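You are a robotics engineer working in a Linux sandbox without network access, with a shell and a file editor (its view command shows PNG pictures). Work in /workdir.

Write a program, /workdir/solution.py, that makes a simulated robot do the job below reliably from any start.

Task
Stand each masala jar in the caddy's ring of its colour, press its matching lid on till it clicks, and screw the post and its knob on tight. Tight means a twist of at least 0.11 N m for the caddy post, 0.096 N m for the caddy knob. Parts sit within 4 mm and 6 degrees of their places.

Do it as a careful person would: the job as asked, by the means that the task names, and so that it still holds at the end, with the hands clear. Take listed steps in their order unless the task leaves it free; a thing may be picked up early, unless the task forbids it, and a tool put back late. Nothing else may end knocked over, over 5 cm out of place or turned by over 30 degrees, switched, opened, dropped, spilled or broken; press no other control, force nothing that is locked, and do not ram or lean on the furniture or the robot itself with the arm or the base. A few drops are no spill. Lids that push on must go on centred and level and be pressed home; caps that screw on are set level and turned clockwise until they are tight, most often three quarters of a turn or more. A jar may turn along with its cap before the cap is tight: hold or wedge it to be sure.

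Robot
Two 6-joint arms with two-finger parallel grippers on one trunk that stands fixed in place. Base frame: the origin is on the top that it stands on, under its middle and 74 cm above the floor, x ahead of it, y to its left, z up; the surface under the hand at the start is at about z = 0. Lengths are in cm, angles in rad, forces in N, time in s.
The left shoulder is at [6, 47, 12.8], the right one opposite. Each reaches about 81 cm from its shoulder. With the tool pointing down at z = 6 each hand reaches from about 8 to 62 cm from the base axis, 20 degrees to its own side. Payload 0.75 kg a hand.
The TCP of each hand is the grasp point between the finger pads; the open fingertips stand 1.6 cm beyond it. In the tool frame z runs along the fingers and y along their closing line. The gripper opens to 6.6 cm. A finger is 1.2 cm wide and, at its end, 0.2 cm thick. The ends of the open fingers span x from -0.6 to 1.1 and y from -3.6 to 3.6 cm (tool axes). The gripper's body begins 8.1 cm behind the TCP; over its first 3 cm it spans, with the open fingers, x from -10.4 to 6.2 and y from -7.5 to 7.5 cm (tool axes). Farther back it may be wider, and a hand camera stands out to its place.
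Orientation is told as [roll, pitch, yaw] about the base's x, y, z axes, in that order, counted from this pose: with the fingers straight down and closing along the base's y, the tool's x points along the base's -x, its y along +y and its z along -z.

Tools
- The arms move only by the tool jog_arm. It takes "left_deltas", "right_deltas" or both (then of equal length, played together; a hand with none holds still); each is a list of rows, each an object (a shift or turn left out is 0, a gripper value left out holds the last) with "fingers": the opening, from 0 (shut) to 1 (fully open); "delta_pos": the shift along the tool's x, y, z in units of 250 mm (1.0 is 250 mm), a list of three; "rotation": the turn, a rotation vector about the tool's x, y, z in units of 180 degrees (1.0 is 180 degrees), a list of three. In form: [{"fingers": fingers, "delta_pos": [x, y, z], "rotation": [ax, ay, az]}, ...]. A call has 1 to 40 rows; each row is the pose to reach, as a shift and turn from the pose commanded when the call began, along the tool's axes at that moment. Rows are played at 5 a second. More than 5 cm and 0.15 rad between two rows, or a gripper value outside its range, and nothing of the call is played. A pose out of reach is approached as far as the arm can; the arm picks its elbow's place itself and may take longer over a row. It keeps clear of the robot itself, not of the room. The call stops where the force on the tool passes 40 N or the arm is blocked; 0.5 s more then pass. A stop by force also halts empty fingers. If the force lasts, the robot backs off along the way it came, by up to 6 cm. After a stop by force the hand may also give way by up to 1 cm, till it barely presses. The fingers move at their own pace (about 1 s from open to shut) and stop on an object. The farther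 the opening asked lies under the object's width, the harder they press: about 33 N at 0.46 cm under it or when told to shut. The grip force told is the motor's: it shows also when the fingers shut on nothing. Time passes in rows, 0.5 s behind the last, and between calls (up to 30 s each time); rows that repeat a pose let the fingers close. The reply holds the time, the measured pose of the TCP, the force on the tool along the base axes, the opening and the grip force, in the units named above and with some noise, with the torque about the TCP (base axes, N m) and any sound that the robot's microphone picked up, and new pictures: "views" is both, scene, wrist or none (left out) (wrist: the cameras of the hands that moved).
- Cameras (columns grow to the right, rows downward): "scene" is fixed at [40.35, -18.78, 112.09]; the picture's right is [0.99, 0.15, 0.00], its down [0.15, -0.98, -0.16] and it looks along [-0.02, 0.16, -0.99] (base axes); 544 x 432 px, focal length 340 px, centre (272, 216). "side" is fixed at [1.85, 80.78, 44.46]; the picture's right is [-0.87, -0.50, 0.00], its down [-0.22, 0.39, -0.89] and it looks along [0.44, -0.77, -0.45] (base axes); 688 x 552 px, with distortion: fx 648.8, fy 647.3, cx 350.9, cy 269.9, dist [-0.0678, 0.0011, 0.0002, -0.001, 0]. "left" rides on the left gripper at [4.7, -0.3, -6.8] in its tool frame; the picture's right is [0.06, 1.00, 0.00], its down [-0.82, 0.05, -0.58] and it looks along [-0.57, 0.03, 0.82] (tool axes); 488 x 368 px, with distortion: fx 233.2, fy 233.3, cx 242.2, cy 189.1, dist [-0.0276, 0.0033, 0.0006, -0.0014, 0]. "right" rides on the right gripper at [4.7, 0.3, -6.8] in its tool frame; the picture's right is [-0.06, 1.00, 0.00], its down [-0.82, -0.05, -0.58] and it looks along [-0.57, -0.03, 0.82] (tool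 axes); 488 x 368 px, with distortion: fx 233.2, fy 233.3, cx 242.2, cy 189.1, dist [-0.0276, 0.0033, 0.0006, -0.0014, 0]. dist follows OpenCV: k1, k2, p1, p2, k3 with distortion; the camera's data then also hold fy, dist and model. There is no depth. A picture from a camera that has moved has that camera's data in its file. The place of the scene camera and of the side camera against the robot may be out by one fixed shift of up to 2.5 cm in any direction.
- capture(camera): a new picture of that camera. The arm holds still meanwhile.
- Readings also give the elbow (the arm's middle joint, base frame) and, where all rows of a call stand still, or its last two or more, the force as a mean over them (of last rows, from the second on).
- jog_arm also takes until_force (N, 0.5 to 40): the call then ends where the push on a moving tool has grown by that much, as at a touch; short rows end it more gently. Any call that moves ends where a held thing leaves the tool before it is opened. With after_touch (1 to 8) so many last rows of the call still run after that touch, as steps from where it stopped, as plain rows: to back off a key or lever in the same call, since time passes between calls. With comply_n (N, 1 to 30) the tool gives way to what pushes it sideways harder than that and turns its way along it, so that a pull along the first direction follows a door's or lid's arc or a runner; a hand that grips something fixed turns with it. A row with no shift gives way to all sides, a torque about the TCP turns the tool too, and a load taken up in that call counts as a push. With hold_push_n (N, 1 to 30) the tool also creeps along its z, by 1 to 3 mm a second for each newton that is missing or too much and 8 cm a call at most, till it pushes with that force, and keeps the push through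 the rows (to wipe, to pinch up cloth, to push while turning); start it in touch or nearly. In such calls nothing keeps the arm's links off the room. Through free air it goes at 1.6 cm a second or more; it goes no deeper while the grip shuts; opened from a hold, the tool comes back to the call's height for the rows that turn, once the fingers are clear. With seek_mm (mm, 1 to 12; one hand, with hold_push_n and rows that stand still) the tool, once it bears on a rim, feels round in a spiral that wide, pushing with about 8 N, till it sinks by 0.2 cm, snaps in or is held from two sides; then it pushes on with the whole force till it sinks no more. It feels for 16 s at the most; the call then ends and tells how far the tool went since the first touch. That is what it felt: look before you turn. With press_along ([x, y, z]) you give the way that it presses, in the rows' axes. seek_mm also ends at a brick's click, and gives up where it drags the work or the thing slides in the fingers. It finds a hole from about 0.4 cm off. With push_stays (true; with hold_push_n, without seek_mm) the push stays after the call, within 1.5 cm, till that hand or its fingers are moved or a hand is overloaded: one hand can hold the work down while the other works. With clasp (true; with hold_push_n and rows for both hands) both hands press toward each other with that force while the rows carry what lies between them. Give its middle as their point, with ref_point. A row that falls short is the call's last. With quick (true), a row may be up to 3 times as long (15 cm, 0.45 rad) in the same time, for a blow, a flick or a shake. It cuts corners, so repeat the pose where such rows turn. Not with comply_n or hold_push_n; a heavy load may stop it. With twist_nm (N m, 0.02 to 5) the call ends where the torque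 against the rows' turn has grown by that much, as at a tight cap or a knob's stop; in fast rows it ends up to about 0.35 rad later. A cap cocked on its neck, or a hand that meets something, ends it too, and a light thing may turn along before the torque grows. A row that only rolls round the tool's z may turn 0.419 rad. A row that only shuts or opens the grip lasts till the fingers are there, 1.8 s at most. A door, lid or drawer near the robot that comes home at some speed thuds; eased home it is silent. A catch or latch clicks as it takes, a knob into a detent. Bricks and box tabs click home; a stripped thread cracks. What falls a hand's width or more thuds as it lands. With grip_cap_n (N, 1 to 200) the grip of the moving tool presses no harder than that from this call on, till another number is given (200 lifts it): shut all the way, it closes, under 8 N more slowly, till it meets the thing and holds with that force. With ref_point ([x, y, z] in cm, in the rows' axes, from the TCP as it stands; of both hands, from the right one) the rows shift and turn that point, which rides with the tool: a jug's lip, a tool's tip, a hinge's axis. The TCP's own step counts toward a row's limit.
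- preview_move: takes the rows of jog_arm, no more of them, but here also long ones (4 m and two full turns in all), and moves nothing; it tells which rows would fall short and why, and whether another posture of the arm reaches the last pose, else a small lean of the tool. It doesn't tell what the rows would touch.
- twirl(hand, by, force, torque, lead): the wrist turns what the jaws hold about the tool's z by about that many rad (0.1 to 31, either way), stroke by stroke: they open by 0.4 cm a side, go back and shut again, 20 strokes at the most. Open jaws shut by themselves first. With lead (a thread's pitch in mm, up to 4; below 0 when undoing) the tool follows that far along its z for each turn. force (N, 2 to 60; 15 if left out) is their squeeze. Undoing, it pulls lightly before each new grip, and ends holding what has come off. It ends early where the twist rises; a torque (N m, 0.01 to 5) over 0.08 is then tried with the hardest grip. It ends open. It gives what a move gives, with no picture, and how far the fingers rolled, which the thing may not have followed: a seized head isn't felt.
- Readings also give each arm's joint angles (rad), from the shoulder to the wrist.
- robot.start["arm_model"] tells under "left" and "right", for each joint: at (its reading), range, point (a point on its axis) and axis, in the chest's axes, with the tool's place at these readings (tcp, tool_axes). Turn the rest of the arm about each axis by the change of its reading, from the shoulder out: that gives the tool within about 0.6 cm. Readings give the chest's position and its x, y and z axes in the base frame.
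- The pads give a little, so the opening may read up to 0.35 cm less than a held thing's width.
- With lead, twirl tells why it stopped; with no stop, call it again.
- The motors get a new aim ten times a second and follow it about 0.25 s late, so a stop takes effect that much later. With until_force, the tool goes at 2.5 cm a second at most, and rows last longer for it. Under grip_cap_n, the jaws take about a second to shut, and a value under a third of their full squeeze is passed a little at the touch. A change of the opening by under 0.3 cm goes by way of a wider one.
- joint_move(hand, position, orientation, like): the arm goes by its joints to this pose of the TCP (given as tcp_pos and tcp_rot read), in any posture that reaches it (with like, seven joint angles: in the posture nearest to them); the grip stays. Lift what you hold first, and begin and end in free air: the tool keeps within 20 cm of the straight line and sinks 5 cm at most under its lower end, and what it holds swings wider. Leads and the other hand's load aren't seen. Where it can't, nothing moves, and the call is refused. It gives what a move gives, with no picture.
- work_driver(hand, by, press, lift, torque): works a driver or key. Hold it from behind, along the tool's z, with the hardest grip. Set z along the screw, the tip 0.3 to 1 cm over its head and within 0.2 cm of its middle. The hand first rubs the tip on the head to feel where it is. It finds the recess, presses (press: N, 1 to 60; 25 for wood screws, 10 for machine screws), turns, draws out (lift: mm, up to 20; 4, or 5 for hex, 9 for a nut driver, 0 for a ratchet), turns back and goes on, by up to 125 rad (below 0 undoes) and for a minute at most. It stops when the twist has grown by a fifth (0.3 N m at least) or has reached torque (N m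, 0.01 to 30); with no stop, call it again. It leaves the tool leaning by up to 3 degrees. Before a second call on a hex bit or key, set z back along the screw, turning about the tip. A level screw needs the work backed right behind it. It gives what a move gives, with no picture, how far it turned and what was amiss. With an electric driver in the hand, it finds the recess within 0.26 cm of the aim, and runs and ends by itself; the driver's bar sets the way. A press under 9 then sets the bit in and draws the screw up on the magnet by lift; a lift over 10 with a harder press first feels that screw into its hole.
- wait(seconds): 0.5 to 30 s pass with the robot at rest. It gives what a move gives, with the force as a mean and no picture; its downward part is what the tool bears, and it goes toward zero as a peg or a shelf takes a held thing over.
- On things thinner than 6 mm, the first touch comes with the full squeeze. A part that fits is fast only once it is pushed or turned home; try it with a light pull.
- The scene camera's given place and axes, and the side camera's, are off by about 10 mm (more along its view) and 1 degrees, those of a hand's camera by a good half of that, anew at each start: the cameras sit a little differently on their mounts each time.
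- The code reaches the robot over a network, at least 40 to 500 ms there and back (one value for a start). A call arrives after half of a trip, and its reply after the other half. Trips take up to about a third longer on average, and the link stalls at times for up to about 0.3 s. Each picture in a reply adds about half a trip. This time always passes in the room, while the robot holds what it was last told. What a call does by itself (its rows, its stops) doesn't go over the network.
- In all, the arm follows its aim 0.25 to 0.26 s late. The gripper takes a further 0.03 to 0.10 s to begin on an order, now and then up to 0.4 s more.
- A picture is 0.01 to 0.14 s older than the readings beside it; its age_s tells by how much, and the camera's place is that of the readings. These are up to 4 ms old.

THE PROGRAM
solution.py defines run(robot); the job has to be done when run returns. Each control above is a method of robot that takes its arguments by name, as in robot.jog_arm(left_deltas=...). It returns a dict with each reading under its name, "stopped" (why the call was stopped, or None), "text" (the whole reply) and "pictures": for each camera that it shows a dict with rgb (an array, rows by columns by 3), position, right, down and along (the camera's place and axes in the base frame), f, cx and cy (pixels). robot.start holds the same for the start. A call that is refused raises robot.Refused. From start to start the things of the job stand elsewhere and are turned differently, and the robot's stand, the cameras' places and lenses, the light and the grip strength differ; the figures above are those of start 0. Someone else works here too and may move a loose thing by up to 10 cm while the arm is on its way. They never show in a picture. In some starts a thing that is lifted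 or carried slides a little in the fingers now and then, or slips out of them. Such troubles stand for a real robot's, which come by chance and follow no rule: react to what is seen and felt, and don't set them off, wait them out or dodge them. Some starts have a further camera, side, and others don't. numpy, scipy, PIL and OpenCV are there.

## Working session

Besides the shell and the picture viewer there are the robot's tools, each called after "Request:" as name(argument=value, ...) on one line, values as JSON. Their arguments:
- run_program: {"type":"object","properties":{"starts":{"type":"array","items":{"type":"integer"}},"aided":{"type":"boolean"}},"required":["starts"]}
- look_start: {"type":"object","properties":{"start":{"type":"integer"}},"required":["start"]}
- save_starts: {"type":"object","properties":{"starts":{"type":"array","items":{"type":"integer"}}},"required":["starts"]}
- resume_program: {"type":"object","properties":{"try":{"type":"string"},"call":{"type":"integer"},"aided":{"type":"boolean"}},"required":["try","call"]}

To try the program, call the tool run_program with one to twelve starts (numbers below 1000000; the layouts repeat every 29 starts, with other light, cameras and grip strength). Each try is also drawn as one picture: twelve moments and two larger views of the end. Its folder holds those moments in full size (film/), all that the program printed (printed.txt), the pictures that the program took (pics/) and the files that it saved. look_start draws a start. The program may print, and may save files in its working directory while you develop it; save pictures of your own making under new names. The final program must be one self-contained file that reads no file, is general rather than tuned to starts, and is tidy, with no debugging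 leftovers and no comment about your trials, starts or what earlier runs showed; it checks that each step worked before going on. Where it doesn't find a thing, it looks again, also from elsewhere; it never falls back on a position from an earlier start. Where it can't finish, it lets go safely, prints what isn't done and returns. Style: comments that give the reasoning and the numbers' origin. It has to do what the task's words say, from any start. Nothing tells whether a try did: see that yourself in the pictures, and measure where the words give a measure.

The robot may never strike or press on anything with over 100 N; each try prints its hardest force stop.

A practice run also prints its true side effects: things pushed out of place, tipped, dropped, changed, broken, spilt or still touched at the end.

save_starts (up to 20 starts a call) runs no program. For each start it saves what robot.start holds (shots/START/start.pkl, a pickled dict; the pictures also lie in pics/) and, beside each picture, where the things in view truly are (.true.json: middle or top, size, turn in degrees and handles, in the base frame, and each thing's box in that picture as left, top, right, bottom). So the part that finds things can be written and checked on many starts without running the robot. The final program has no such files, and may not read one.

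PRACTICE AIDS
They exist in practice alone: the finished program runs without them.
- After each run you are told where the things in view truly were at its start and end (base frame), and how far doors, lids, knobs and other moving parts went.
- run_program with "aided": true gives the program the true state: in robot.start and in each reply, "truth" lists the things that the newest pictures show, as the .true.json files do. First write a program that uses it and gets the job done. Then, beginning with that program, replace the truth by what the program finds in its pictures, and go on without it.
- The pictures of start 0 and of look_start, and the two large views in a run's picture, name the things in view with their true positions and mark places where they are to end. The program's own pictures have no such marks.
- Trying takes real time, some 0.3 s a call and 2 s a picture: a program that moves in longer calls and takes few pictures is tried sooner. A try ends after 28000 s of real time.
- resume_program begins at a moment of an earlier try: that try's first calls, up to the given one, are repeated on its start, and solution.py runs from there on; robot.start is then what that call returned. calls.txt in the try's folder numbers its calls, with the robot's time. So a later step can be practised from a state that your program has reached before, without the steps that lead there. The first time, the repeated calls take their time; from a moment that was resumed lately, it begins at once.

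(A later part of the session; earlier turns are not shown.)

```bash
cd /workdir && wc -l src/*.py && cat src/g_job.py
```

```text
  101 src/a_head.py
  175 src/b_view.py
  135 src/c_shape.py
  268 src/d_arm.py
   76 src/e_find.py
  131 src/f_bench.py
  499 src/g_job.py
 1385 total


# ---------------------------------------------------------------- looking for things

# Poses from which an arm's camera covers its half of the table: bearing from the shoulder (toward
# the middle), distance, height, turn and lean of the tool.  The elbow stays clear of the walls.
OVERVIEW = [(1.2, 38, 30, -1.2, -0.4), (0.2, 43, 30, -1.6, -0.4), (0.3, 29, 30, -2, -0.4), (0.2, 47, 26, 0, 0),
            (0, 38, 30, 1.2, -0.4), (-0.2, 28, 30, 2, -0.4), (0.8, 33, 30, 1.6, -0.4)]

RISES = (0, 2, 4, 6, 9, 13)   # what a way may begin or end with, to get over things

# For each shape: the height of its seat above what it is mounted on (caddy, jar, caddy, post),
# how far above the seat it first touches, the height of its foot when carried over the caddy,
# and the shape that takes it.
SEATS = {JAR: (1.2, 1.6, 9.8, RING), LID: (5.9, 0.5, 12.2, JAR),
         POST: (1.79, 1.3, 14.3, HUB), KNOB: (10.4, 1.1, 16.0, POST)}


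class Job:
    def __init__(self, robot):
        self.robot, self.bench = robot, None
        self.arms = [Arm(robot, side) for side in SHOULDER]

    def get_ready(self):
        """Find the caddy, calibrate each arm on it and find the parts."""
        _, place, axes = max((search_caddy(View(self.robot.start["pictures"][camera]), np.array([36, 0, 0]), 21)
                              for camera in ("left", "right", "scene")), key=lambda found: found[0])
        self.arms[1].swing(*self.parking(self.arms[1]))
        finds = []
        for arm in self.arms:
            arm.calibrate(place, axes)
            place, axes = arm.caddy
            self.bench = self.bench or Bench(place)
            finds += self.overview(arm)
            arm.swing(*self.parking(arm))
            arm.parked = True
        self.allot(finds, self.bench.parts)

    def overview(self, arm, nudge=0.0):
        """What stands on this arm's half of the table: score, shape, place and colour misses."""
        inward, views = -np.sign(arm.shoulder[1]), []
        for direction, distance, height, twist, lean in OVERVIEW:
            yaw = inward * (direction + 0.2 * nudge)
            pose = arm.within_reach(arm.shoulder * [1, 1, 0] + (distance + 5 * nudge) * heading(yaw) + height * UP,
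                                    tool_axes(yaw + inward * twist, lean))
            views.append(arm.swing(*pose, look=True) if views else self.travel(arm, *pose, fingers=OPEN, look=True))
        sides = sorted([8 * inward, self.bench.middle[1] - 63 * inward])
        return [(score, shape, place, colour_misses(views, arm.white, shape, place))
                for score, shape, place in scan(views, list(SEATS), (3, sides[0]), (70, sides[1]))
                if score > 0.45 and self.bench.is_table(place)]

    def allot(self, finds, parts):
        """Share out the finds among the parts by shape and colour, each find once."""
        finds = [find for find in finds
                 if not any(other[0] > find[0] and apart(other[2], find[2]) < 3 for other in finds)]
        costs = np.zeros((len(parts), len(finds) + len(parts)))   # a part may also stay unfound
        for i, part in enumerate(parts):
            for j, (score, shape, _, misses) in enumerate(finds):
                miss = misses[COLOURS.index(part.colour)] if part.colour else 0
                fits = shape is part.shape and (not part.colour or miss < misses.min() + 0.25)
                costs[i, j] = 0.5 * miss - score if fits else 1
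        for i, j in zip(*linear_sum_assignment(costs)):
            if j < len(finds):
                parts[i].place, parts[i].axes = finds[j][2], LEVEL

    def search(self, part):
        """Look over the whole table for a part, if need be a second time from other poses."""
        last = self.bench.middle if part.place is None else part.place
        part.place = None
        for nudge in (0, 1):
            for arm in sorted(self.arms, key=lambda arm: apart(arm.shoulder, last)):
                self.use(arm)
                self.allot(self.overview(arm, nudge), [p for p in self.bench.parts if p.seat is None])
                if part.place is not None:
                    return
        raise Trouble(f"the {part.name} is not to be seen on the table")

    def spot(self, arm, part, view):
        """Measure a loose part in a close view, wherever it stands within 13 cm of its last place."""
        others = [p.place for p in self.bench.parts if p is not part and p.place is not None]
        for score, _, place in scan([view], [part.shape], part.place - 13, part.place + 13)[:6]:
            if score < 0.35 or any(apart(place, other) < 2.5 for other in others):
                continue
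            fit = fit_outline([view], part.shape.outline, place, LEVEL, [0.5, 0.5, 0.3, 0, 0, 0], (6, 5, 4, 3, 2, 2))
            misses = colour_misses([view], arm.white, part.shape, fit.place)
            if fit.support > 0.5 and (not part.colour or misses[COLOURS.index(part.colour)] < misses.min() + 0.2):
                part.place, part.axes = fit.place, LEVEL
                return True
        return False

    def mounted(self, arm):
        """Shape, place and axes of the caddy's pieces and all that stands in it, as this arm measures them."""
        place, axes = arm.caddy
        pieces = [(PLATE, np.zeros(3)), (HUB, PLATE.height * UP)] + [(RING, ring + PLATE.height * UP) for ring in RINGS]
        pieces += [(part.shape, part.seat) for part in self.bench.parts if part.seat is not None]
        return [(shape, place + axes @ seat, axes) for shape, seat in pieces]

    @staticmethod
    def hiding(things):
        """A test of which points some things hide from an eye."""
        def hidden(eye, points):
            covered = np.zeros(len(points), bool)
            for shape, place, axes in things:
                covered |= shape.blocks(axes.T @ (eye - place), (points - place) @ axes, 0.1)
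            return covered
        return hidden

    def measure_caddy(self, arm, view, slack, in_front=()):
        """Fit the caddy with all that is mounted in it to a view, and keep its pose if it fits."""
        place, axes = arm.caddy
        things, outline = self.mounted(arm), []
        for own in things:
            points, tangents = own[0].outline(axes.T @ (view.eye - own[1]), 0.4)
            points = own[1] + points @ axes.T
            shown = ~self.hiding([thing for thing in [*things[1:], *in_front] if thing is not own])(view.eye, points)
            outline.append(np.hstack([(points[shown] - place) @ axes, tangents[shown]]))
        outline = np.hsplit(np.vstack(outline), 2)
        fit = fit_outline([view], lambda eye: outline, place, axes, [slack, slack, slack / 2, 0, 0, slack / 15], WIDE)
        if fit.support > 0.48 and fit.count > 30:
            arm.caddy = fit.place, fit.axes
        return fit

    def measure_load(self, arm, view, first=False):
        """See how the part sits in the fingers now.  It may have slid or swung between the pads,
        but it stays midway between them and square to them."""
        shape = arm.load.shape
        if abs(arm.opening - shape.width) > 0.5:
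            raise Trouble(f"the {arm.load.name} is not in the fingers, which read {arm.opening} cm")
        own, hidden = arm.own_view(), self.hiding(self.mounted(arm)[1:])
        pinch = shape.pinch * UP   # the fit runs in the tool frame, about the pinched point

        def fit(outline, start, slid, swung, slack, windows=WIDE):
            def centred(eye):
                points, tangents = outline(eye + pinch)
                return points - pinch, tangents

            return fit_outline([own], centred, start.place - slid * view.tool[2], about_y(swung) @ start.axes,
                               [slack[0], 0.02, slack[1], slack[2] / 5, slack[2], 0], windows,
                               lambda eye, points: hidden(view.eye, view.tcp + points @ view.tool.T))

        last = Fit(arm.foot + arm.load_axes @ pinch, arm.load_axes)
        slides = sorted(np.arange(-1, shape.height - shape.pinch + 0.3, 0.5), key=abs)
        if shape in (POST, KNOB):
            # The knob's round outline shows no swing; the post's foot does, but not over the hub's rim.
            best = max((fit(shape.sharp_outline, last, slid, 0, (0.07 if first else 0.02, 0.3, 0)) for slid in slides),
                       key=lambda found: found.support)
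            if first and shape is POST:
                best = max((fit(shape.outline, best, 0, swung, (0.1, 0.1, 0.05), WIDE[3:]) for swung in (0, -0.1, 0.1)),
                           key=lambda found: found.support)
        else:
            best = fit(shape.outline, last, 0, 0, (0.01, 0.01, 0.003), (2, 2))
            needed = best.support + (0 if first else 0.1)   # a pose that was measured is not given up lightly
            for swung, slid in itertools.product((0, -0.15, 0.15), slides):
                if best.support < 0.75 or first and swung == slid == 0:
                    moved = fit(shape.outline, last, slid, swung, (0.3, 0.3, 0.1))
                    if moved.support > max(needed, best.support):
                        best = moved
        if best.support < 0.4:
            raise Trouble(f"the {arm.load.name} does not show in the fingers as it should")
        arm.foot, arm.load_axes = best.place - best.axes @ pinch, best.axes
        return shape, view.tcp + view.tool @ arm.foot, view.tool @ arm.load_axes

    # ------------------------------------------------------------ moving

    @staticmethod
    def parking(arm):
        return arm.shoulder * [1, 1, 0] + [30, 0, 23], tool_axes(0)

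    def use(self, arm):
        """Get the other arm out of this one's way (both, for None)."""
        for other in self.arms:
            if other is not arm and not other.parked:
                self.travel(other, *self.parking(other))
            other.parked = other is not arm

    def roomy(self, arm, tcp, axes):
        """The pose nearest to this one that is within reach and has 2 cm of room."""
        poses = [arm.within_reach(tcp + shift, axes)
                 for shift in np.mgrid[-9:10:3, -9:10:3, 0:7:3].reshape(3, -1).T]
        room = self.bench.arm_room(arm, poses, OPEN, None)
        return poses[np.argmax(np.minimum(room, 2) - [0.05 * np.linalg.norm(pose[0] - tcp) for pose in poses])]

    def travel(self, arm, tcp, axes, **options):
        """Go up, across and down, by the least detour that leaves 2 cm of room."""
        ends = [arm.to_true(*arm.aim), (tcp, axes)]

        def raised(end, by):
            return arm.within_reach(end[0] + by * UP, end[1]) if by else end

        best = (np.inf,)
        for detour in sorted(itertools.product(RISES, RISES, (0, 6, 12)), key=sum):
            if best[0] <= 0.03 * sum(detour):
                break
            first, last = map(raised, ends, detour)
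            route = [first, *arm.arc(first, last, detour[2])]
            # 2.5 cm of doubt cover the gaps between rows and the places known only roughly.
            room = self.bench.arm_room(arm, route, OPEN, arm.load, 2.5, arm.load_points()).min()
            best = min(best, (max(2 - room, 0) + 0.03 * sum(detour), detour, route), key=lambda choice: choice[0])
        _, detour, route = best
        up, down = ([raised(end, by / 2)] if by > 5 else [] for end, by in zip(ends, detour))
        # The arm follows late and cuts corners, so it stays a row longer in each.
        return arm.move(*up, route[0], *route, route[-1], *down, (tcp, axes), **options)

    @staticmethod
    def upright(arm, axes):
        """The tool axes nearest to these in which the held part stands upright."""
        return turn(np.cross(axes @ arm.load_axes[:, 2], UP)) @ axes

    # ------------------------------------------------------------ picking up and putting down

    def seat_of(self, part):
        """Where the part's foot belongs, in the caddy's frame."""
        if part.shape is JAR:
            below = RINGS[COLOURS.index(part.colour)]
        elif part.shape is POST:
            below = np.zeros(3)
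        else:
            below = self.bench.part(JAR if part.shape is LID else POST, part.colour).seat
        return below + SEATS[part.shape][0] * UP

    def goal_of(self, arm, part):
        return arm.caddy[0] + arm.caddy[1] @ self.seat_of(part)

    def seat_grips(self, arm, part):
        _, entry, carried, _ = SEATS[part.shape]
        goal = self.goal_of(arm, part)
        if part.shape in (JAR, LID):
            return grips(self.bench, arm, part, goal, carried - 1.5 - goal[2])
        costs, yaws = grips(self.bench, arm, part, goal, entry + 0.5)
        return costs + 40 * np.abs(LEANS), yaws   # a leaning wrist is bad at screwing

    def plan(self, part):
        """The arm, lean and two yaws for the part's next trip, and the waiting spot if it has to
        change hands or grip on the way.  A part keeps its lean from one end of a trip to the other."""
        spot = self.bench.free_spot(part)
        picks, seats, waits = ([find(arm) for arm in self.arms] for find in (
            lambda arm: grips(self.bench, arm, part, part.place, 6), lambda arm: self.seat_grips(arm, part),
            lambda arm: grips(self.bench, arm, part, spot, 6)))
        second_trip = 2 + min((wait[0] + seat[0]).min() for wait, seat in zip(waits, seats))
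        plans = []
        for arm, pick, seat, wait in zip(self.arms, picks, seats, waits):
            for end, extra, place in [(seat, 0, None), (wait, second_trip, spot)]:
                costs = pick[0] + end[0] + extra
                k = costs.argmin()
                plans.append((costs[k], arm, LEANS[k], pick[1][k], end[1][k], place))
        best = min(plans, key=lambda plan: plan[0])
        if best[0] > 30:
            raise Trouble(f"no hand can get at the {part.name} and its seat")
        return best[1:]

    def pick(self, arm, part, axes):
        """Grip a part.  Returns False if it stands elsewhere than planned for."""
        shape, planned = part.shape, part.place
        over = shape.height - shape.pinch + 1.4   # lifts the fingertips 1 cm above the part
        tcp, _ = look_pose(shape, part.place, axes)
        view = self.travel(arm, *arm.within_reach(tcp, axes), fingers=OPEN, look=True)
        if not self.spot(arm, part, view):
            view = self.travel(arm, *self.roomy(arm, tcp + 10 * UP - 4 * axes[:, 2], axes), look=True)
            if not self.spot(arm, part, view):
                self.search(part)
            return False
        if apart(part.place, planned) > 3:
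            return False
        point = pinch_point(shape)
        arm.move(arm.within_reach(*grip_pose(shape, part.place + (over + 1.5) * UP, axes)), fingers=gape(shape))
        view = arm.steer(point, part.place + (shape.pinch + over) * UP, axes, look=True)
        fit = fit_outline([view], shape.outline, part.place, LEVEL, [0.2, 0.2, 0.1, 0, 0, 0], (8, 6, 4, 3, 2, 2))
        if fit.support < 0.4:
            return False
        part.place = fit.place
        goal = part.place + shape.pinch * UP
        arm.centre(point, goal, axes, 0.3)
        arm.steer(point, goal + 0.6 * UP, axes)
        arm.steer(point, goal, axes)
        if arm.at(point)[2] > goal[2] + 0.2:
            arm.steer(point, goal, axes)
        arm.centre(point, goal, axes, 0.15, 2)
        self.grip(arm, part)
        return True

    @staticmethod
    def grip(arm, part, within=0.4, grip_cap_n=200):
        arm.move(fingers=0, grip_cap_n=grip_cap_n)
        if abs(arm.opening - part.shape.width) > within:
            raise Trouble(f"the fingers shut to {arm.opening} cm, which is not the {part.name}'s width")
        tcp, axes = arm.pose
        arm.clicked = False
        arm.load, arm.foot, arm.load_axes = part, axes.T @ (part.place - tcp) * [1, 0, 1], axes.T

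    def let_go(self, arm):
        """Open, draw the fingers clear of the part and look at it."""
        part, shape = arm.load, arm.load.shape
        part.place, part.axes = arm.at(arm.foot), LEVEL
        threaded = shape in (POST, KNOB)   # their height shows best from between the fingers
        close = arm.move(fingers=gape(shape), look=threaded)
        arm.load = None
        tcp, axes = arm.pose[0], arm.to_true(*arm.aim)[1]
        clear = tcp + (shape.height - shape.pinch + 2.5) * UP
        return arm.move(arm.within_reach(clear, axes), arm.within_reach(clear - 4 * axes[:, 2], axes),
                        look=not threaded) or close

    def put_down(self, arm, spot, axes):
        """Stand the held part on the table."""
        part = arm.load
        self.measure_load(arm, self.travel(arm, spot + 3 * UP - axes @ arm.foot, axes, look=True), first=True)
        axes = self.upright(arm, axes)
        for gap in (1.0, 0.2, -0.15):
            arm.steer(arm.foot, arm.at(arm.foot) * [1, 1, 0] + gap * UP, axes)
        self.spot(arm, part, self.let_go(arm))

    # ------------------------------------------------------------ mounting

    def base_of(self, arm, part):
        """The mounted thing that takes the part, and all the others that may hide it."""
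        shape, things = SEATS[part.shape][3], self.mounted(arm)[1:]
        base = min((thing for thing in things if thing[0] is shape), key=lambda t: apart(t[1], self.goal_of(arm, part)))
        return base, [thing for thing in things if thing is not base]

    def vantage(self, arm, axes, attempt):
        """Where to stop with the load so that the camera sees most of what takes it, and from close by."""
        (shape, place, _), others = self.base_of(arm, arm.load)
        over = place * [1, 1, 0] + SEATS[arm.load.shape][2] * UP - axes @ arm.foot
        poses = [arm.within_reach(over + shift, axes) for shift in np.mgrid[-8:9:2, -8:9:2, 0:1].reshape(3, -1).T]
        rooms = self.bench.arm_room(arm, poses, arm.opening, arm.load, 0, arm.load_points())
        own, scores = arm.own_view(), []
        for (tcp, _), room in zip(poses, rooms):
            eye = tcp + axes @ arm.mount[0]
            points = shape.outline(eye - place, 0.5)[0]
            points = place + points[points[:, 2] > 0.7 * min(shape.height, 9) - 1.5]   # its upper part counts
            load = arm.load.shape, tcp + axes @ arm.foot, axes @ arm.load_axes
            shown = (sample(own.clear, own.project((points - tcp) @ axes)) > 0.5) & ~self.hiding([load, *others])(eye, points)
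            scores.append(shown.mean() - 0.02 * apart(tcp, over) - 0.02 * apart(eye, place) - max(1.5 - room, 0))
        for _ in range(attempt):   # a new attempt looks from elsewhere
            taken = poses[np.argmax(scores)][0]
            scores = [score - 0.3 * (apart(tcp, taken) < 5) for score, (tcp, _) in zip(scores, poses)]
        return poses[np.argmax(scores)]

    def bring_over(self, arm, axes, attempt=0):
        """Carry the held part to just above its seat; returns the seat's place and the tool's axes."""
        part = arm.load
        _, entry, carried, _ = SEATS[part.shape]
        view = self.travel(arm, *self.vantage(arm, axes, attempt), look=True)
        load = self.measure_load(arm, view, first=True)
        if self.measure_caddy(arm, view, 0.4, [load]).support < 0.48:
            raise Trouble("the caddy is not where it was")
        # Jars have 2 mm of play in their rings, so what takes the part is measured by itself.
        (shape, place, _), others = self.base_of(arm, part)
        fit = fit_outline([view], shape.outline, place, LEVEL, [0.2, 0.2, 0.03, 0, 0, 0],
                          (8, 6, 4, 3, 2, 2), self.hiding([*others, load]))
        goal = self.goal_of(arm, part) + (fit.place - place) * [1, 1, 0] * (fit.support > 0.45)
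        axes = self.upright(arm, axes)
        arm.move(*(arm.within_reach(goal * [1, 1, 0] + height * UP - axes @ arm.foot, axes)
                   for height in np.linspace(carried, goal[2] + entry + 2, 4)[[0, 0, 1, 2, 3]]))
        for _ in range(3):   # once more if the part has slid on the way down
            foot = arm.foot
            self.measure_load(arm, arm.steer(foot, goal + (entry + 1.1) * UP, axes, look=True))
            axes = self.upright(arm, axes)
            if np.linalg.norm(arm.foot - foot) < 0.3:
                break
        arm.steer(arm.foot, goal + (entry + 0.4) * UP, axes)
        arm.centre(arm.foot, goal, axes, 0.06 if part.shape in (POST, KNOB) else 0.1)
        return goal, axes

    def stand_jar(self, arm, goal, axes):
        for gap in (0.8, 0.05, 0.05):
            if arm.at(arm.foot)[2] > goal[2] + gap + 0.25:
                arm.steer(arm.foot, goal + gap * UP, axes)
        if arm.at(arm.foot)[2] > goal[2] + 0.6:
            raise Trouble(f"the {arm.load.name} rests on its ring's rim")

    def press_lid(self, arm, goal, axes):
        """Press in steps of about 4 N till the click is heard."""
        arm.steer(arm.foot, goal + 0.15 * UP, axes)
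        for _ in range(6):
            if not arm.clicked:
                arm.steer(arm.foot, np.r_[goal[:2], arm.at(arm.foot)[2] - 0.5], axes)
        if not arm.clicked:
            raise Trouble(f"the {arm.load.name} did not click")

    @staticmethod
    def bear_down(arm, over, axes, floor):
        """Lower the held part in steps of about 4 N till it bears 5 N, or has passed the floor.
        Without such a push the joints' friction lets the hand wander 8 mm up and down."""
        for _ in range(6):
            if arm.push < 5 and arm.at(arm.foot)[2] > floor:
                arm.steer(arm.foot, np.r_[over[:2], arm.at(arm.foot)[2] - 0.5], axes)

    def find_thread(self, arm, goal, axes):
        """Lower the part onto its stud.  The hole is found within 1 mm only; a part that rests on
        the stud's tip slides in when it is turned to and fro under a light push."""
        sunk = goal[2] + SEATS[arm.load.shape][1] - 0.45
        for k in range(14):
            over = goal + 0.05 * np.sqrt(k) * heading(2.4 * k)   # a sunflower spiral, 1.8 mm wide
            arm.centre(arm.foot, over, axes, 0.06, 1)
            self.bear_down(arm, over, axes, sunk)
            if arm.at(arm.foot)[2] < sunk:
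                self.bear_down(arm, arm.at(arm.foot), axes, goal[2] - 0.3)
                # It may just have slid in the fingers, and would fall over when they open.
                _, foot, _ = self.measure_load(arm, arm.move(look=True))
                if foot[2] < sunk and apart(foot, goal) < 0.4 and arm.push > 2:
                    return axes
                break
            axes = about_z(-arm.roll(arm.foot, axes, 0.5 if k % 2 else -0.5)) @ axes
        raise Trouble(f"the {arm.load.name} did not find its stud")

    @staticmethod
    def turn_room(arm, point, axes, sense):
        """How far the hand can roll about a point of its frame, clockwise (1) or back (-1)."""
        pivot, angle = arm.at(point), 0.0
        while angle < 5:
            turned = about_z(-sense * (angle + 0.1)) @ axes
            pose = pivot - turned @ point, turned
            if arm.stretch(*pose) > 0.2 or sense * inverse(arm.side, *pose)[5] > 2.5:
                break
            angle += 0.1
        return angle

    def regrip(self, arm, goal, axes):
        """Open, roll back, see where the part stands and grip it again.

        The grip doubles as a slipping clutch at some 0.2 N m: all of it on the thin post,
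        17 N on the knob, which is twice as thick.
        """
        part, shape, point = arm.load, arm.load.shape, pinch_point(arm.load.shape)
        part.place = np.r_[arm.at(arm.foot)[:2], goal[2] + 0.15]   # the thread is 3 mm long
        arm.move(fingers=gape(shape))
        arm.load = None
        axes = about_z(-arm.roll(point, axes, -self.turn_room(arm, point, axes, -1))) @ axes
        fit = fit_close(arm.steer(point, part.place + shape.pinch * UP, axes, look=True), shape, part.place)
        if fit.support < 0.45:
            raise Trouble(f"the {part.name} does not stand on its stud")
        part.place = fit.place
        arm.caddy = np.r_[fit.place[:2], arm.caddy[0][2]], arm.caddy[1]   # turning drags the caddy a little
        arm.centre(point, part.place, axes, 0.08, 3)
        self.grip(arm, part, 0.2, 17 if shape is KNOB else 200)
        return axes

    def screw(self, arm, goal, axes, planned):
        """Turn the part home, stroke by stroke, then creep on till it is tight.

        The first grip has the tilt that keeps the part upright; the later ones are as planned.
        """
        part, turned = arm.load, 0
        while turned < 45:
            room = self.turn_room(arm, arm.foot, axes, 1)
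            angle = arm.roll(arm.foot, axes, room, room / (2 * np.pi) * 0.1, twist_nm=0.1)   # 1 mm of pitch
            home, turned = angle < room or arm.twist > 0.1, turned + max(angle, 2)
            print(round(turned, 2), angle < room, round(arm.twist, 3), arm.at(arm.foot), arm.reply[arm.side + "_force"])
            axes = self.regrip(arm, goal, about_z(bearing(axes[:, 1]) - bearing(planned[:, 1]) - angle) @ planned)
            twists = [0]
            while home and len(twists) < 8 and twists[-1] < 0.19:
                axes = about_z(-arm.roll(arm.foot, axes, 0.1)) @ axes
                twists.append(arm.twist)
            print(np.round(twists, 3))
            if min(twists[-2:]) > 0.15 or twists[-1] >= 0.19:   # the task's 0.11 and the joint's friction
                return
        raise Trouble(f"the {part.name} turns without getting tight")

    def check_seat(self, arm, part, view):
        """Measure the part against the caddy, and count it as mounted if it sits as the task asks."""
        self.measure_caddy(arm, view, 0.3, [(part.shape, part.place, LEVEL)])
        others = [thing for thing in self.mounted(arm) if thing[0] is RING or apart(thing[1], part.place) > 3]
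        fit = fit_outline([view], part.shape.outline, part.place, LEVEL, [0.2, 0.2, 0.2, 0.05, 0.05, 0],
                          (8, 6, 5, 4, 3, 2, 2), self.hiding(others))
        part.place, part.axes = fit.place, fit.axes
        seat = arm.caddy[1].T @ (fit.place - arm.caddy[0])
        miss = seat - self.seat_of(part)
        if fit.support < 0.4 or np.linalg.norm(miss) > 0.4 or tilt(fit.axes) > np.radians(5):
            raise Trouble(f"the {part.name} sits {np.linalg.norm(miss):.1f} cm and "
                          f"{np.degrees(tilt(fit.axes)):.0f} degrees off")
        part.seat = seat - miss[2] * UP   # its height is better known from what it rests on

    def trip(self, part):
        """Take a part to its seat, or to where the next trip can take it from."""
        if part.place is None:
            self.search(part)
        arm, lean, pick_yaw, end_yaw, spot = self.plan(part)
        self.use(arm)
        if not self.pick(arm, part, tool_axes(pick_yaw, lean)):
            return
        if spot is not None:
            return self.put_down(arm, spot, tool_axes(end_yaw, lean))
        goal, axes = self.bring_over(arm, tool_axes(end_yaw, lean))
        if part.shape is JAR:
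            self.stand_jar(arm, goal, axes)
        elif part.shape is LID:
            self.press_lid(arm, goal, axes)
        else:
            self.screw(arm, goal, self.find_thread(arm, goal, axes), tool_axes(end_yaw, lean))
        self.check_seat(arm, part, self.let_go(arm))

    def order(self):
        """Jars, lids, post, knob.  The rings that are hardest to reach come first, while a
        leaning hand still has room."""
        place, axes = self.arms[0].caddy
        colours = sorted(COLOURS, key=lambda colour: -min(
            apart(place + axes @ RINGS[COLOURS.index(colour)], shoulder) for shoulder in SHOULDER.values()))
        return ([self.bench.part(shape, colour) for shape in (JAR, LID) for colour in colours]
                + [self.bench.part(POST), self.bench.part(KNOB)])
```

```bash
cd /workdir && ls runs | tail -8; for s in 8 5; do echo "== $s"; awk '/trip knob/{buf=""} {buf=buf"\n"$0} END{print buf}' runs/028_start$s/detail.txt | cut -c1-220 | head -120; done
```

```text
023_start8
024_start8
025_start8
026_start8
027_start3
027_start8
028_start5
028_start8
== 8

[97 t=233.1] trip knob
[97 t=233.1] plan knob
  plan left lean 0.00 yaws -1.38 -0.96 from [14.972  0.307  0.084] wait None
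[98 t=238.2] pick left knob 
  [99] fit spot: d [-0.001 -0.129 -0.185] turn [-0.  0.  0.] sup 0.76 n 41 sd [0.083 0.169 0.575]
  [101] steer r 0.03 t 0.05 z -0.08 ang 0.008 F [-0.7, -0.7, 1.4]
  [101] fit pick: d [-0.062  0.025 -0.032] turn [-0.  0.  0.] sup 0.57 n 31 sd [0.072 0.151 0.279]
  [102] steer r -0.00 t 0.09 z -0.02 ang 0.007 F [-0.3, -0.2, 1.8]
  [103] steer r -0.04 t 0.11 z -0.02 ang 0.010 F [0.2, 0.1, 1.7]
  width 3.6 grip 32.6
[104 t=250.2] bring_over left 
  [105] load: d [ 0.027 -0.011  0.004] turn [0. 0. 0.] foot [-0.047 -0.011  3.115] at [36.984  2.559 16.379]
  [105] fit measure_caddy: d [ 0.047 -0.086  0.056] turn [ 0.    -0.     0.177] sup 0.76 n 447 sd [0.034 0.034 0.099]
  [105] fit bring_over: d [-0.048  0.022  0.015] turn [ 0. -0. -0.] sup 0.75 n 112 sd [0.077 0.084 0.266]
  [107] steer r 0.05 t 0.03 z -0.14 ang 0.005 F [7.7, -9.9, 2.6]
  [107] load: d [-0.012  0.007  0.043] turn [-0.  0.  0.] foot [-0.059 -0.003  3.158] at [36.571  3.223 14.198]
  [108] steer r 0.01 t 0.06 z 0.06 ang 0.005 F [7.4, -10.3, 2.3]
  [109] steer r 0.01 t 0.06 z 0.02 ang 0.005 F [6.0, -9.5, 1.9]
  [110] steer r -0.00 t 0.05 z 0.02 ang 0.005 F [5.8, -9.1, 2.2]
[110 t=259.9] find_thread left  
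  [111] steer r -0.07 t -0.07 z -0.03 ang 0.003 F [6.5, -10.3, 1.4]
  [112] steer r -0.02 t -0.03 z 0.08 ang 0.005 F [5.8, -10.1, 1.8]
  [113] steer r 0.01 t -0.01 z 0.49 ang 0.008 F [5.2, -7.4, 5.0]
  [114] load: d [ 0.008  0.004 -0.012] turn [0. 0. 0.] foot [-0.051  0.001  3.146] at [36.469  3.231 12.836]
  TROUBLE in find_thread the knob did not find its stud
  TROUBLE in trip the knob did not find its stud
== 5

[93 t=240.2] trip knob
[93 t=240.2] plan knob
  plan right lean 0.07 yaws 0.23 0.92 from [ 47.307 -37.486   0.2  ] wait None
[93 t=240.2] pick right knob 
  [94] fit spot: d [-0.249 -0.03   0.371] turn [ 0.  0. -0.] sup 0.85 n 46 sd [0.122 0.077 0.373]
  [96] steer r -0.01 t 0.08 z -0.16 ang 0.008 F [-0.4, 0.2, 1.8]
  [96] fit pick: d [ 0.023 -0.012 -0.042] turn [0. 0. 0.] sup 0.76 n 41 sd [0.088 0.053 0.183]
  [97] steer r 0.03 t 0.08 z 0.22 ang 0.007 F [1.5, -0.7, 2.0]
  [98] steer r 0.00 t 0.08 z -0.00 ang 0.006 F [0.9, 0.1, 2.3]
  width 3.65 grip 32.8
[99 t=253.4] bring_over right 
  [100] load: d [-0.07   0.008  0.152] turn [-0.  0.  0.] foot [0.068 0.008 3.265] at [43.816 -6.338 16.163]
  [100] fit measure_caddy: d [ 0.015 -0.068  0.027] turn [-0.     0.    -0.133] sup 0.79 n 352 sd [0.028 0.045 0.096]
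  [100] fit bring_over: d [-0.006  0.064  0.028] turn [ 0.  0. -0.] sup 0.86 n 119 sd [0.041 0.139 0.231]
  [102] steer r 0.04 t 0.09 z 0.06 ang 0.002 F [-5.2, -5.7, -1.2]
  [102] load: d [ 0.004 -0.003 -0.011] turn [-0.  0.  0.] foot [0.072 0.004 3.254] at [40.024 -1.883 14.547]
  [103] steer r -0.03 t 0.01 z -0.84 ang 0.014 F [5.3, 7.5, 6.9]
[103 t=262.0] find_thread right  
  [105] steer r -0.01 t -0.08 z 0.01 ang 0.008 F [-3.1, -4.0, -1.3]
  [106] steer r -0.05 t -0.06 z -0.22 ang 0.005 F [4.9, 5.9, 9.1]
  [108] steer r 0.02 t 0.05 z 0.50 ang 0.007 F [4.0, 5.9, 10.6]
  [110] steer r -0.07 t 0.05 z -0.01 ang 0.009 F [-7.1, -8.8, -0.2]
  [111] steer r -0.06 t 0.05 z 0.49 ang 0.008 F [1.4, 1.2, 13.2]
  [113] steer r 0.10 t -0.04 z 0.00 ang 0.014 F [0.8, 2.9, 14.0]
  [115] steer r 0.03 t 0.18 z 0.01 ang 0.004 F [-5.8, -7.1, 3.5]
  [116] steer r 0.04 t 0.17 z 0.49 ang 0.010 F [0.5, 2.7, 15.2]
  [118] steer r -0.05 t -0.07 z -0.00 ang 0.004 F [-7.4, -8.8, 6.9]
  [120] steer r 0.13 t 0.07 z 0.00 ang 0.011 F [3.3, 5.6, 15.0]
  [122] steer r -0.09 t 0.09 z 0.01 ang 0.004 F [-7.6, -8.3, 6.8]
  [124] steer r 0.08 t -0.11 z -0.01 ang 0.009 F [1.4, 3.7, 15.4]
  [126] steer r 0.08 t 0.16 z -0.02 ang 0.005 F [2.7, 6.6, 14.9]
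  [127] load: d [ 0.022  0.004 -0.105] turn [-0. -0.  0.] foot [0.094 0.008 3.15 ] at [40.037 -1.975 13.015]
  TROUBLE in find_thread the knob did not find its stud
  TROUBLE in trip the knob did not find its stud
```

```bash
cd /workdir && cat src/a_head.py src/d_arm.py
```

```text
"""Assemble the spice caddy: eight jars, their lids, then the post and its knob.

The arms' readings are off by up to 6 degrees, so each arm first calibrates itself and its camera
on the caddy.  Every part is then measured from close by before it is gripped, again in the
fingers, and once more where it was put.  Lengths are in cm, angles in rad, forces in N.
"""
import itertools
import re

import cv2
import numpy as np
from scipy.optimize import least_squares, linear_sum_assignment
from scipy.spatial.transform import Rotation

UP = np.array([0.0, 0.0, 1.0])
LEVEL = np.eye(3)


class Trouble(Exception):
    """A step did not work; the message says what was seen or felt."""


# ---------------------------------------------------------------- geometry and kinematics

def turn(vector):
    """Rotation matrix (or matrices) of a rotation vector."""
    return Rotation.from_rotvec(vector).as_matrix()


def turn_vector(matrix):
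    return Rotation.from_matrix(matrix).as_rotvec()


def about_y(angle):
    c, s = np.cos(angle), np.sin(angle)
    return np.array([[c, 0, s], [0, 1, 0], [-s, 0, c]])


def about_z(angle):
    c, s = np.cos(angle), np.sin(angle)
    return np.array([[c, -s, 0], [s, c, 0], [0, 0, 1]])


def heading(angle):
    return np.array([np.cos(angle), np.sin(angle), 0.0])


def bearing(vector):
    return np.arctan2(vector[1], vector[0])


def wrap(angle):
    return (angle + np.pi) % (2 * np.pi) - np.pi


def apart(a, b):
    """Horizontal distance."""
    return np.hypot(a[..., 0] - b[..., 0], a[..., 1] - b[..., 1])


def tilt(axes):
    """Angle between a thing's own z axis and the vertical."""
    return np.arccos(np.clip(axes[2, 2], -1, 1))


FINGERS_DOWN = np.diag([-1.0, 1.0, -1.0])


def tool_axes(yaw, lean=0.0):
    """Fingers down, then leant by `lean` so that they point toward the heading `yaw`."""
    return about_z(yaw) @ about_y(-lean) @ FINGERS_DOWN


# Links of robot.start["arm_model"]; the upper arm is cranked forward by CRANK.
SHOULDER = {"left": np.array([6.0, 47.0, 12.8]), "right": np.array([6.0, -47.0, 12.8])}
UPPER_ARM, FOREARM, HAND, CRANK = 30.59, 30.0, 19.97, 0.1958
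JOINT_LOW = np.array([-3.054, -1.815, CRANK + 0.04, -3.054, -1.83, -3.054])   # the elbow stays bent
JOINT_HIGH = np.array([3.054, 1.222, 3.107, 3.054, 2.199, 3.054])


def forward(side, q):
    """TCP position and tool axes at the joint angles q."""
    axes = about_z(q[0])
    elbow = SHOULDER[side] + axes @ about_y(q[1] + CRANK)[:, 2] * UPPER_ARM
    axes = axes @ about_y(q[1] + q[2])
    wrist = elbow + axes[:, 2] * FOREARM
    axes = axes @ about_z(q[3]) @ about_y(q[4]) @ about_z(q[5])
    return wrist + axes[:, 2] * HAND, axes


def inverse(side, tcp, axes):
    """Joint angles, elbow up.  Beyond reach the elbow comes out straight."""
    wrist = tcp - axes[:, 2] * HAND - SHOULDER[side]
    bend = np.arccos(np.clip((wrist @ wrist - UPPER_ARM ** 2 - FOREARM ** 2)
                             / (2 * UPPER_ARM * FOREARM), -1, 1))
    rise = (np.arctan2(np.hypot(wrist[0], wrist[1]), wrist[2])
            - np.arctan2(FOREARM * np.sin(bend), UPPER_ARM + FOREARM * np.cos(bend)))
    rest = (about_z(bearing(wrist)) @ about_y(rise + bend)).T @ axes
    return np.array([bearing(wrist), rise - CRANK, bend + CRANK, np.arctan2(rest[1, 2], rest[0, 2]),
                     np.arccos(np.clip(rest[2, 2], -1, 1)), np.arctan2(rest[2, 1], -rest[2, 0])])


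# ---------------------------------------------------------------- one arm and its camera

OPEN = 6.6   # the gripper's full opening
EASY_REACH = 60.15   # shoulder to wrist with the elbow still bent by a quarter of a radian


class Arm:
    """An arm, driven in true poses: its readings corrected by the calibrated joint offsets."""

    def __init__(self, robot, side):
        self.robot, self.side, self.shoulder = robot, side, SHOULDER[side]
        self.offsets = np.zeros(6)
        self.reply = robot.start
        self.aim = tcp, axes = self.reading()   # the pose last commanded, in the readings' terms
        self.picture = robot.start["pictures"][side]
        first = View(self.picture)
        self.given_mount = self.mount = (axes.T @ (first.eye - tcp), axes.T @ first.axes)
        self.parked = False
        self.white = None   # what white looks like to its camera
        self.load = None    # the part in its fingers,
        self.foot = self.load_axes = None   # and that part's foot and axes in the tool frame
        self.clicked = False   # whether a click was heard since it took that part
        self.caddy = None   # place and axes of the caddy as this arm measures them

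    def reading(self):
        return (np.array(self.reply[self.side + "_tcp_pos"]),
                Rotation.from_euler("xyz", self.reply[self.side + "_tcp_rot"]).as_matrix() @ FINGERS_DOWN)

    def to_true(self, tcp, axes):
        return forward(self.side, inverse(self.side, tcp, axes) + self.offsets)

    def to_read(self, tcp, axes):
        """The pose to command, kept inside the joints' ranges: a row that fell short would leave
        the robot's commanded pose, from which all rows count, unknown."""
        joints = inverse(self.side, tcp, axes) - self.offsets
        return forward(self.side, np.clip(joints, JOINT_LOW + 0.04, JOINT_HIGH - 0.04))

    @property
    def pose(self):
        return self.to_true(*self.reading())

    @property
    def opening(self):
        return self.reply[self.side + "_width"]

    @property
    def push(self):
        """How hard the hand presses down, within about 3 N of friction."""
        return self.reply[self.side + "_force"][2]

    @property
    def twist(self):
        """How hard the hand turns clockwise, with up to 0.04 N m of its roll joint's friction."""
        return -np.dot(self.reply[self.side + "_ft_torque"], self.reading()[1][:, 2])

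    def load_points(self):
        """The rim of the held part's foot in the tool frame, as balls without radius.  A long
        part gets room to slide down."""
        if not self.load:
            return np.zeros((0, 4))
        shape = self.load.shape
        rim = circles(min(shape.pinch + 2.5 - shape.height, 0) * UP[None], shape.radius, 8)[0]
        return np.c_[self.foot + rim @ self.load_axes.T, np.zeros(8)]

    def mount_view(self, view):
        """Give a view of this arm's camera the place that the calibration says it had."""
        view.tcp, view.tool = forward(self.side, view.joints + self.offsets)
        view.eye, view.axes = view.tcp + view.tool @ self.mount[0], view.tool @ self.mount[1]

    def view(self):
        """The hand camera's picture in the last reply."""
        self.picture = self.reply["pictures"][self.side]
        view = View(self.picture)
        view.joints = inverse(self.side, *self.reading())
        self.mount_view(view)
        view.mask_fingers(view.tcp, view.tool, self.opening)
        return view

    def own_view(self):
        """The last picture with its camera given in the tool frame, and the fingers as they are now."""
        view = View(self.picture)
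        view.eye, view.axes = self.mount
        view.mask_fingers(np.zeros(3), LEVEL, self.opening)
        return view

    def match_fingers(self, views):
        """Edges of the open fingers in the mean of some views, where the room blurs away."""
        view = View({**self.picture, "rgb": np.mean([v.rgb for v in views], 0).astype(np.uint8)})
        view.eye, view.axes = self.given_mount
        points, tangents = finger_outline(self.opening)
        inward = view.normals(points, tangents)[1]
        light = cv2.GaussianBlur(np.minimum(view.lab[..., 0], 30), (0, 0), 1.5)

        def darker_inside(shifts):
            at = view.project(points + shifts[:, None])
            return sum((sample(light, at - gap * inward) - sample(light, at + gap * inward)).mean(1)
                       for gap in (2, 5, 10, 18))

        shift, _ = climb(darker_inside, [0.8, 0.8, 0.8], rounds=9, tries=1500)
        return view, fit_outline([view], lambda eye: (points, tangents), shift, LEVEL,
                                 [1, 1, 1, 0.02, 0.02, 0.02])

    def adjust(self, views, matches, fingers=None):
        """Fit the joint offsets, the camera's mount and the caddy's pose to all edges at once."""
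        place, axes = self.caddy
        # What to expect: offsets mostly in the wrist, the mount within 0.6 cm and 0.6 degrees.
        slack = np.r_[np.radians([0.5, 1, 1, 3, 3, 3]), [0.5] * 3, [0.01] * 3, 3, 3, 0.1, 0.2]

        def misses(x):
            self.offsets = x[:6]
            self.mount = (self.given_mount[0] + x[6:9], turn(x[9:12]) @ self.given_mount[1])
            self.caddy = (place * [1, 1, 0] + x[12:15], about_z(x[15]) @ axes)
            parts = []
            for view, (points, edge, normals) in zip(views, matches):
                self.mount_view(view)
                parts.append(((view.project(self.caddy[0] + points @ self.caddy[1].T) - edge) * normals).sum(1))
            if fingers:
                view, (points, edge, normals) = fingers[0], fingers[1].matches[0]
                view.eye, view.axes = self.mount
                parts.append(3 * ((view.project(points) - edge) * normals).sum(1))
            return np.concatenate(parts + [2 * x / slack])

        best = least_squares(misses, np.zeros(16), x_scale=slack).x
        return np.sqrt(np.mean(misses(best)[:-16] ** 2))

    def steps(self, path, step):
        """One pose for each row along a path, within the rows' limits of shift and turn."""
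        last, last_axes = self.aim
        poses = []
        for tcp, axes in path:
            way, swing = np.linalg.norm(tcp - last), turn_vector(last_axes.T @ axes)
            count = int(max(way / step, np.linalg.norm(swing) / 0.148)) + 1
            poses += [(last + share * (tcp - last), last_axes @ turn(share * swing))
                      for share in np.arange(1, count + 1) / count]
            last, last_axes = tcp, axes
        return poses

    def move(self, *path, fingers=None, step=4.9, rest=0, look=False, **options):
        """Go through true poses, then stand still for `rest` rows; the view there if `look`.

        A stop that the caller has not asked for is trouble.
        """
        poses = self.steps([self.to_read(*pose) for pose in path] or [self.aim], step)
        poses += poses[-1:] * max(rest, 2 * look)   # a picture needs the arm at rest
        grip = {} if fingers is None else {"fingers": float(np.clip(fingers / OPEN, 0, 1))}
        for first in range(0, len(poses), 40):
            (start, start_axes), batch = self.aim, poses[first:first + 40]
            rows = [{"delta_pos": (start_axes.T @ (tcp - start) / 25).tolist(),
                     "rotation": (turn_vector(start_axes.T @ axes) / np.pi).tolist(), **grip}
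                    for tcp, axes in batch]
            if look and first + 40 >= len(poses):
                options["views"] = "wrist"
            self.reply = self.robot.jog_arm(**{self.side + "_deltas": rows}, **options)
            self.clicked |= bool(re.search("heard.*(snap|click)", self.reply["text"]))
            short = "out of reach" in self.reply["text"] or np.linalg.norm(self.reading()[0] - batch[-1][0]) > 5
            self.aim = self.reading() if self.reply["stopped"] or short else batch[-1]
            if short and not self.reply["stopped"]:
                raise Trouble(f"the {self.side} arm fell short of its aim")
            if self.reply["stopped"] and "twist_nm" not in options:
                raise Trouble(f"the {self.side} arm stopped: {self.reply['stopped']}")
        return self.view() if look else None

    def arc(self, first, last, bow=0.0):
        """Poses from one to another by the joints' straight way, the height changing evenly;
        half way they are drawn toward the shoulder by `bow`."""
        ends = [inverse(self.side, *first), inverse(self.side, *last)]

        def pose(share):
            q = ends[0] + share * (ends[1] - ends[0])
            tcp, axes = forward(self.side, q)
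            tcp[2] = min(tcp[2], first[0][2] + share * (last[0][2] - first[0][2]))
            return tcp - bow * np.sin(np.pi * share) * heading(q[0]), axes

        shares = np.linspace(0, 1, 11)
        poses = [pose(share) for share in shares]
        rows = np.cumsum([0] + [max(np.linalg.norm(b[0] - a[0]) / 4.4,
                                    np.linalg.norm(turn_vector(a[1].T @ b[1])) / 0.135, 1e-6)
                                for a, b in zip(poses, poses[1:])])
        return [pose(share) for share in np.interp(np.linspace(0, rows[-1], int(rows[-1]) + 2), rows, shares)[1:]]

    def swing(self, tcp, axes, **options):
        """Go to a pose along an arc; for moves above everything on the table."""
        return self.move(*self.arc(self.to_true(*self.aim), (tcp, axes)), **options)

    def shift(self, by, **options):
        """Move the commanded pose along the base axes."""
        tcp, axes = self.to_true(*self.aim)
        return self.move((tcp + by, axes), **options)

    def at(self, point):
        """Where a point of the tool frame is now."""
        tcp, axes = self.pose
        return tcp + axes @ point

    def steer(self, point, goal, axes, **options):
        """The soft joints rest some millimetres off their aim: add what `point` of the tool frame
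        is missing to `goal`, and what the tool is missing to `axes`.  Up to 3 mm too low are left
        alone, as friction that changes sides would make the arm hunt."""
        aim, aim_axes = self.to_true(*self.aim)
        miss, swing = goal - self.at(point), turn_vector(axes @ self.pose[1].T)
        if np.linalg.norm(swing) > 0.015:   # less than that is lost in the wrist's friction
            axes = turn(0.8 * swing) @ aim_axes
        else:
            axes = aim_axes
        miss = [0.9 * miss[0], 0.9 * miss[1], miss[2] - np.clip(miss[2], 0, 0.3)]
        return self.move((aim + aim_axes @ point + miss - axes @ point, axes), step=2, **options)

    def centre(self, point, goal, axes, within, tries=4):
        """Steer sideways only, till the point is over the goal; returns how far off it stays."""
        height = self.at(point)[2]
        for _ in range(tries):
            if apart(self.at(point), goal) > within:
                self.steer(point, np.r_[goal[:2], max(height, self.at(point)[2])], axes)
        return apart(self.at(point), goal)

    def roll(self, point, axes, angle, sink=0.0, **options):
        """Turn the tool clockwise about the vertical through a point of its frame; returns the
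        angle that it got.  What the aim is set off from `axes`, to make up for sag, stays put."""
        aim, aim_axes = self.to_true(*self.aim)
        pivot, sag, roll = aim + aim_axes @ point, aim_axes @ axes.T, inverse(self.side, *self.reading())[5]

        def pose(share):
            turned = sag @ about_z(-share * angle) @ axes
            return pivot - share * sink * UP - turned @ point, turned

        self.move(*map(pose, np.linspace(0, 1, int(abs(angle) / 0.145) + 2)[1:]), **options)
        share = 1.0
        if self.reply["stopped"]:   # a stop makes the measured pose the aim, so the sag is made up anew
            share = (inverse(self.side, *self.reading())[5] - roll) / angle
            self.move(pose(share))
        return share * angle

    def stretch(self, tcp, axes):
        """How far a pose lies beyond easy reach (below 0: within it), measured outward."""
        wrist = tcp - axes[:, 2] * HAND - self.shoulder
        return np.hypot(wrist[0], wrist[1]) - np.sqrt(max(EASY_REACH ** 2 - wrist[2] ** 2, 0))

    def within_reach(self, tcp, axes):
        """The pose, drawn toward the shoulder as far as it has to be."""
        outward = heading(bearing(tcp - axes[:, 2] * HAND - self.shoulder))
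        return tcp - max(self.stretch(tcp, axes), 0) * outward, axes

    def calibrate(self, place, axes):
        """Look at the empty caddy with the wrist turned and leant several ways, and adjust."""
        self.caddy = (place, axes)
        yaw, distance = bearing(place - self.shoulder), apart(place, self.shoulder)
        views, matches = [], []
        # Distance short of the caddy, shift to the left, height, turn and lean of the tool.
        for back, aside, height, twist, lean in [(9, -4, 17.5, 1, 0), (10, 0, 18, 0, 0), (9, 4, 17.5, -1, 0),
                                                 (16, 0, 17, 0, 0.5), (20, 0, 27, 0, 0.2)]:
            tcp = (self.shoulder * [1, 1, 0] + np.clip(distance - back, 36, 51) * heading(yaw)
                   + aside * heading(yaw + np.pi / 2) + height * UP)
            view = self.swing(tcp, tool_axes(yaw + twist, lean), look=True)
            fit = match_rings(view, *self.caddy)
            if fit.support > 0.6 and fit.count > 120:
                views.append(view)
                matches.append(fit.matches[0])
                self.adjust(views, matches)
        if len(views) < 4:
            raise Trouble(f"the {self.side} camera did not find the caddy's rings")
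        fingers = self.match_fingers(views)
        error = self.adjust(views, matches, fingers)
        if fingers[1].support < 0.7 or error > 0.8:
            raise Trouble(f"the {self.side} arm's calibration does not fit its pictures")
        self.white = seen_colour(views, self.caddy[0] + circles(
            (RINGS[COLOURS.index("white")] + RING_TOP * UP)[None], 2.0, 24)[0] @ self.caddy[1].T)
```

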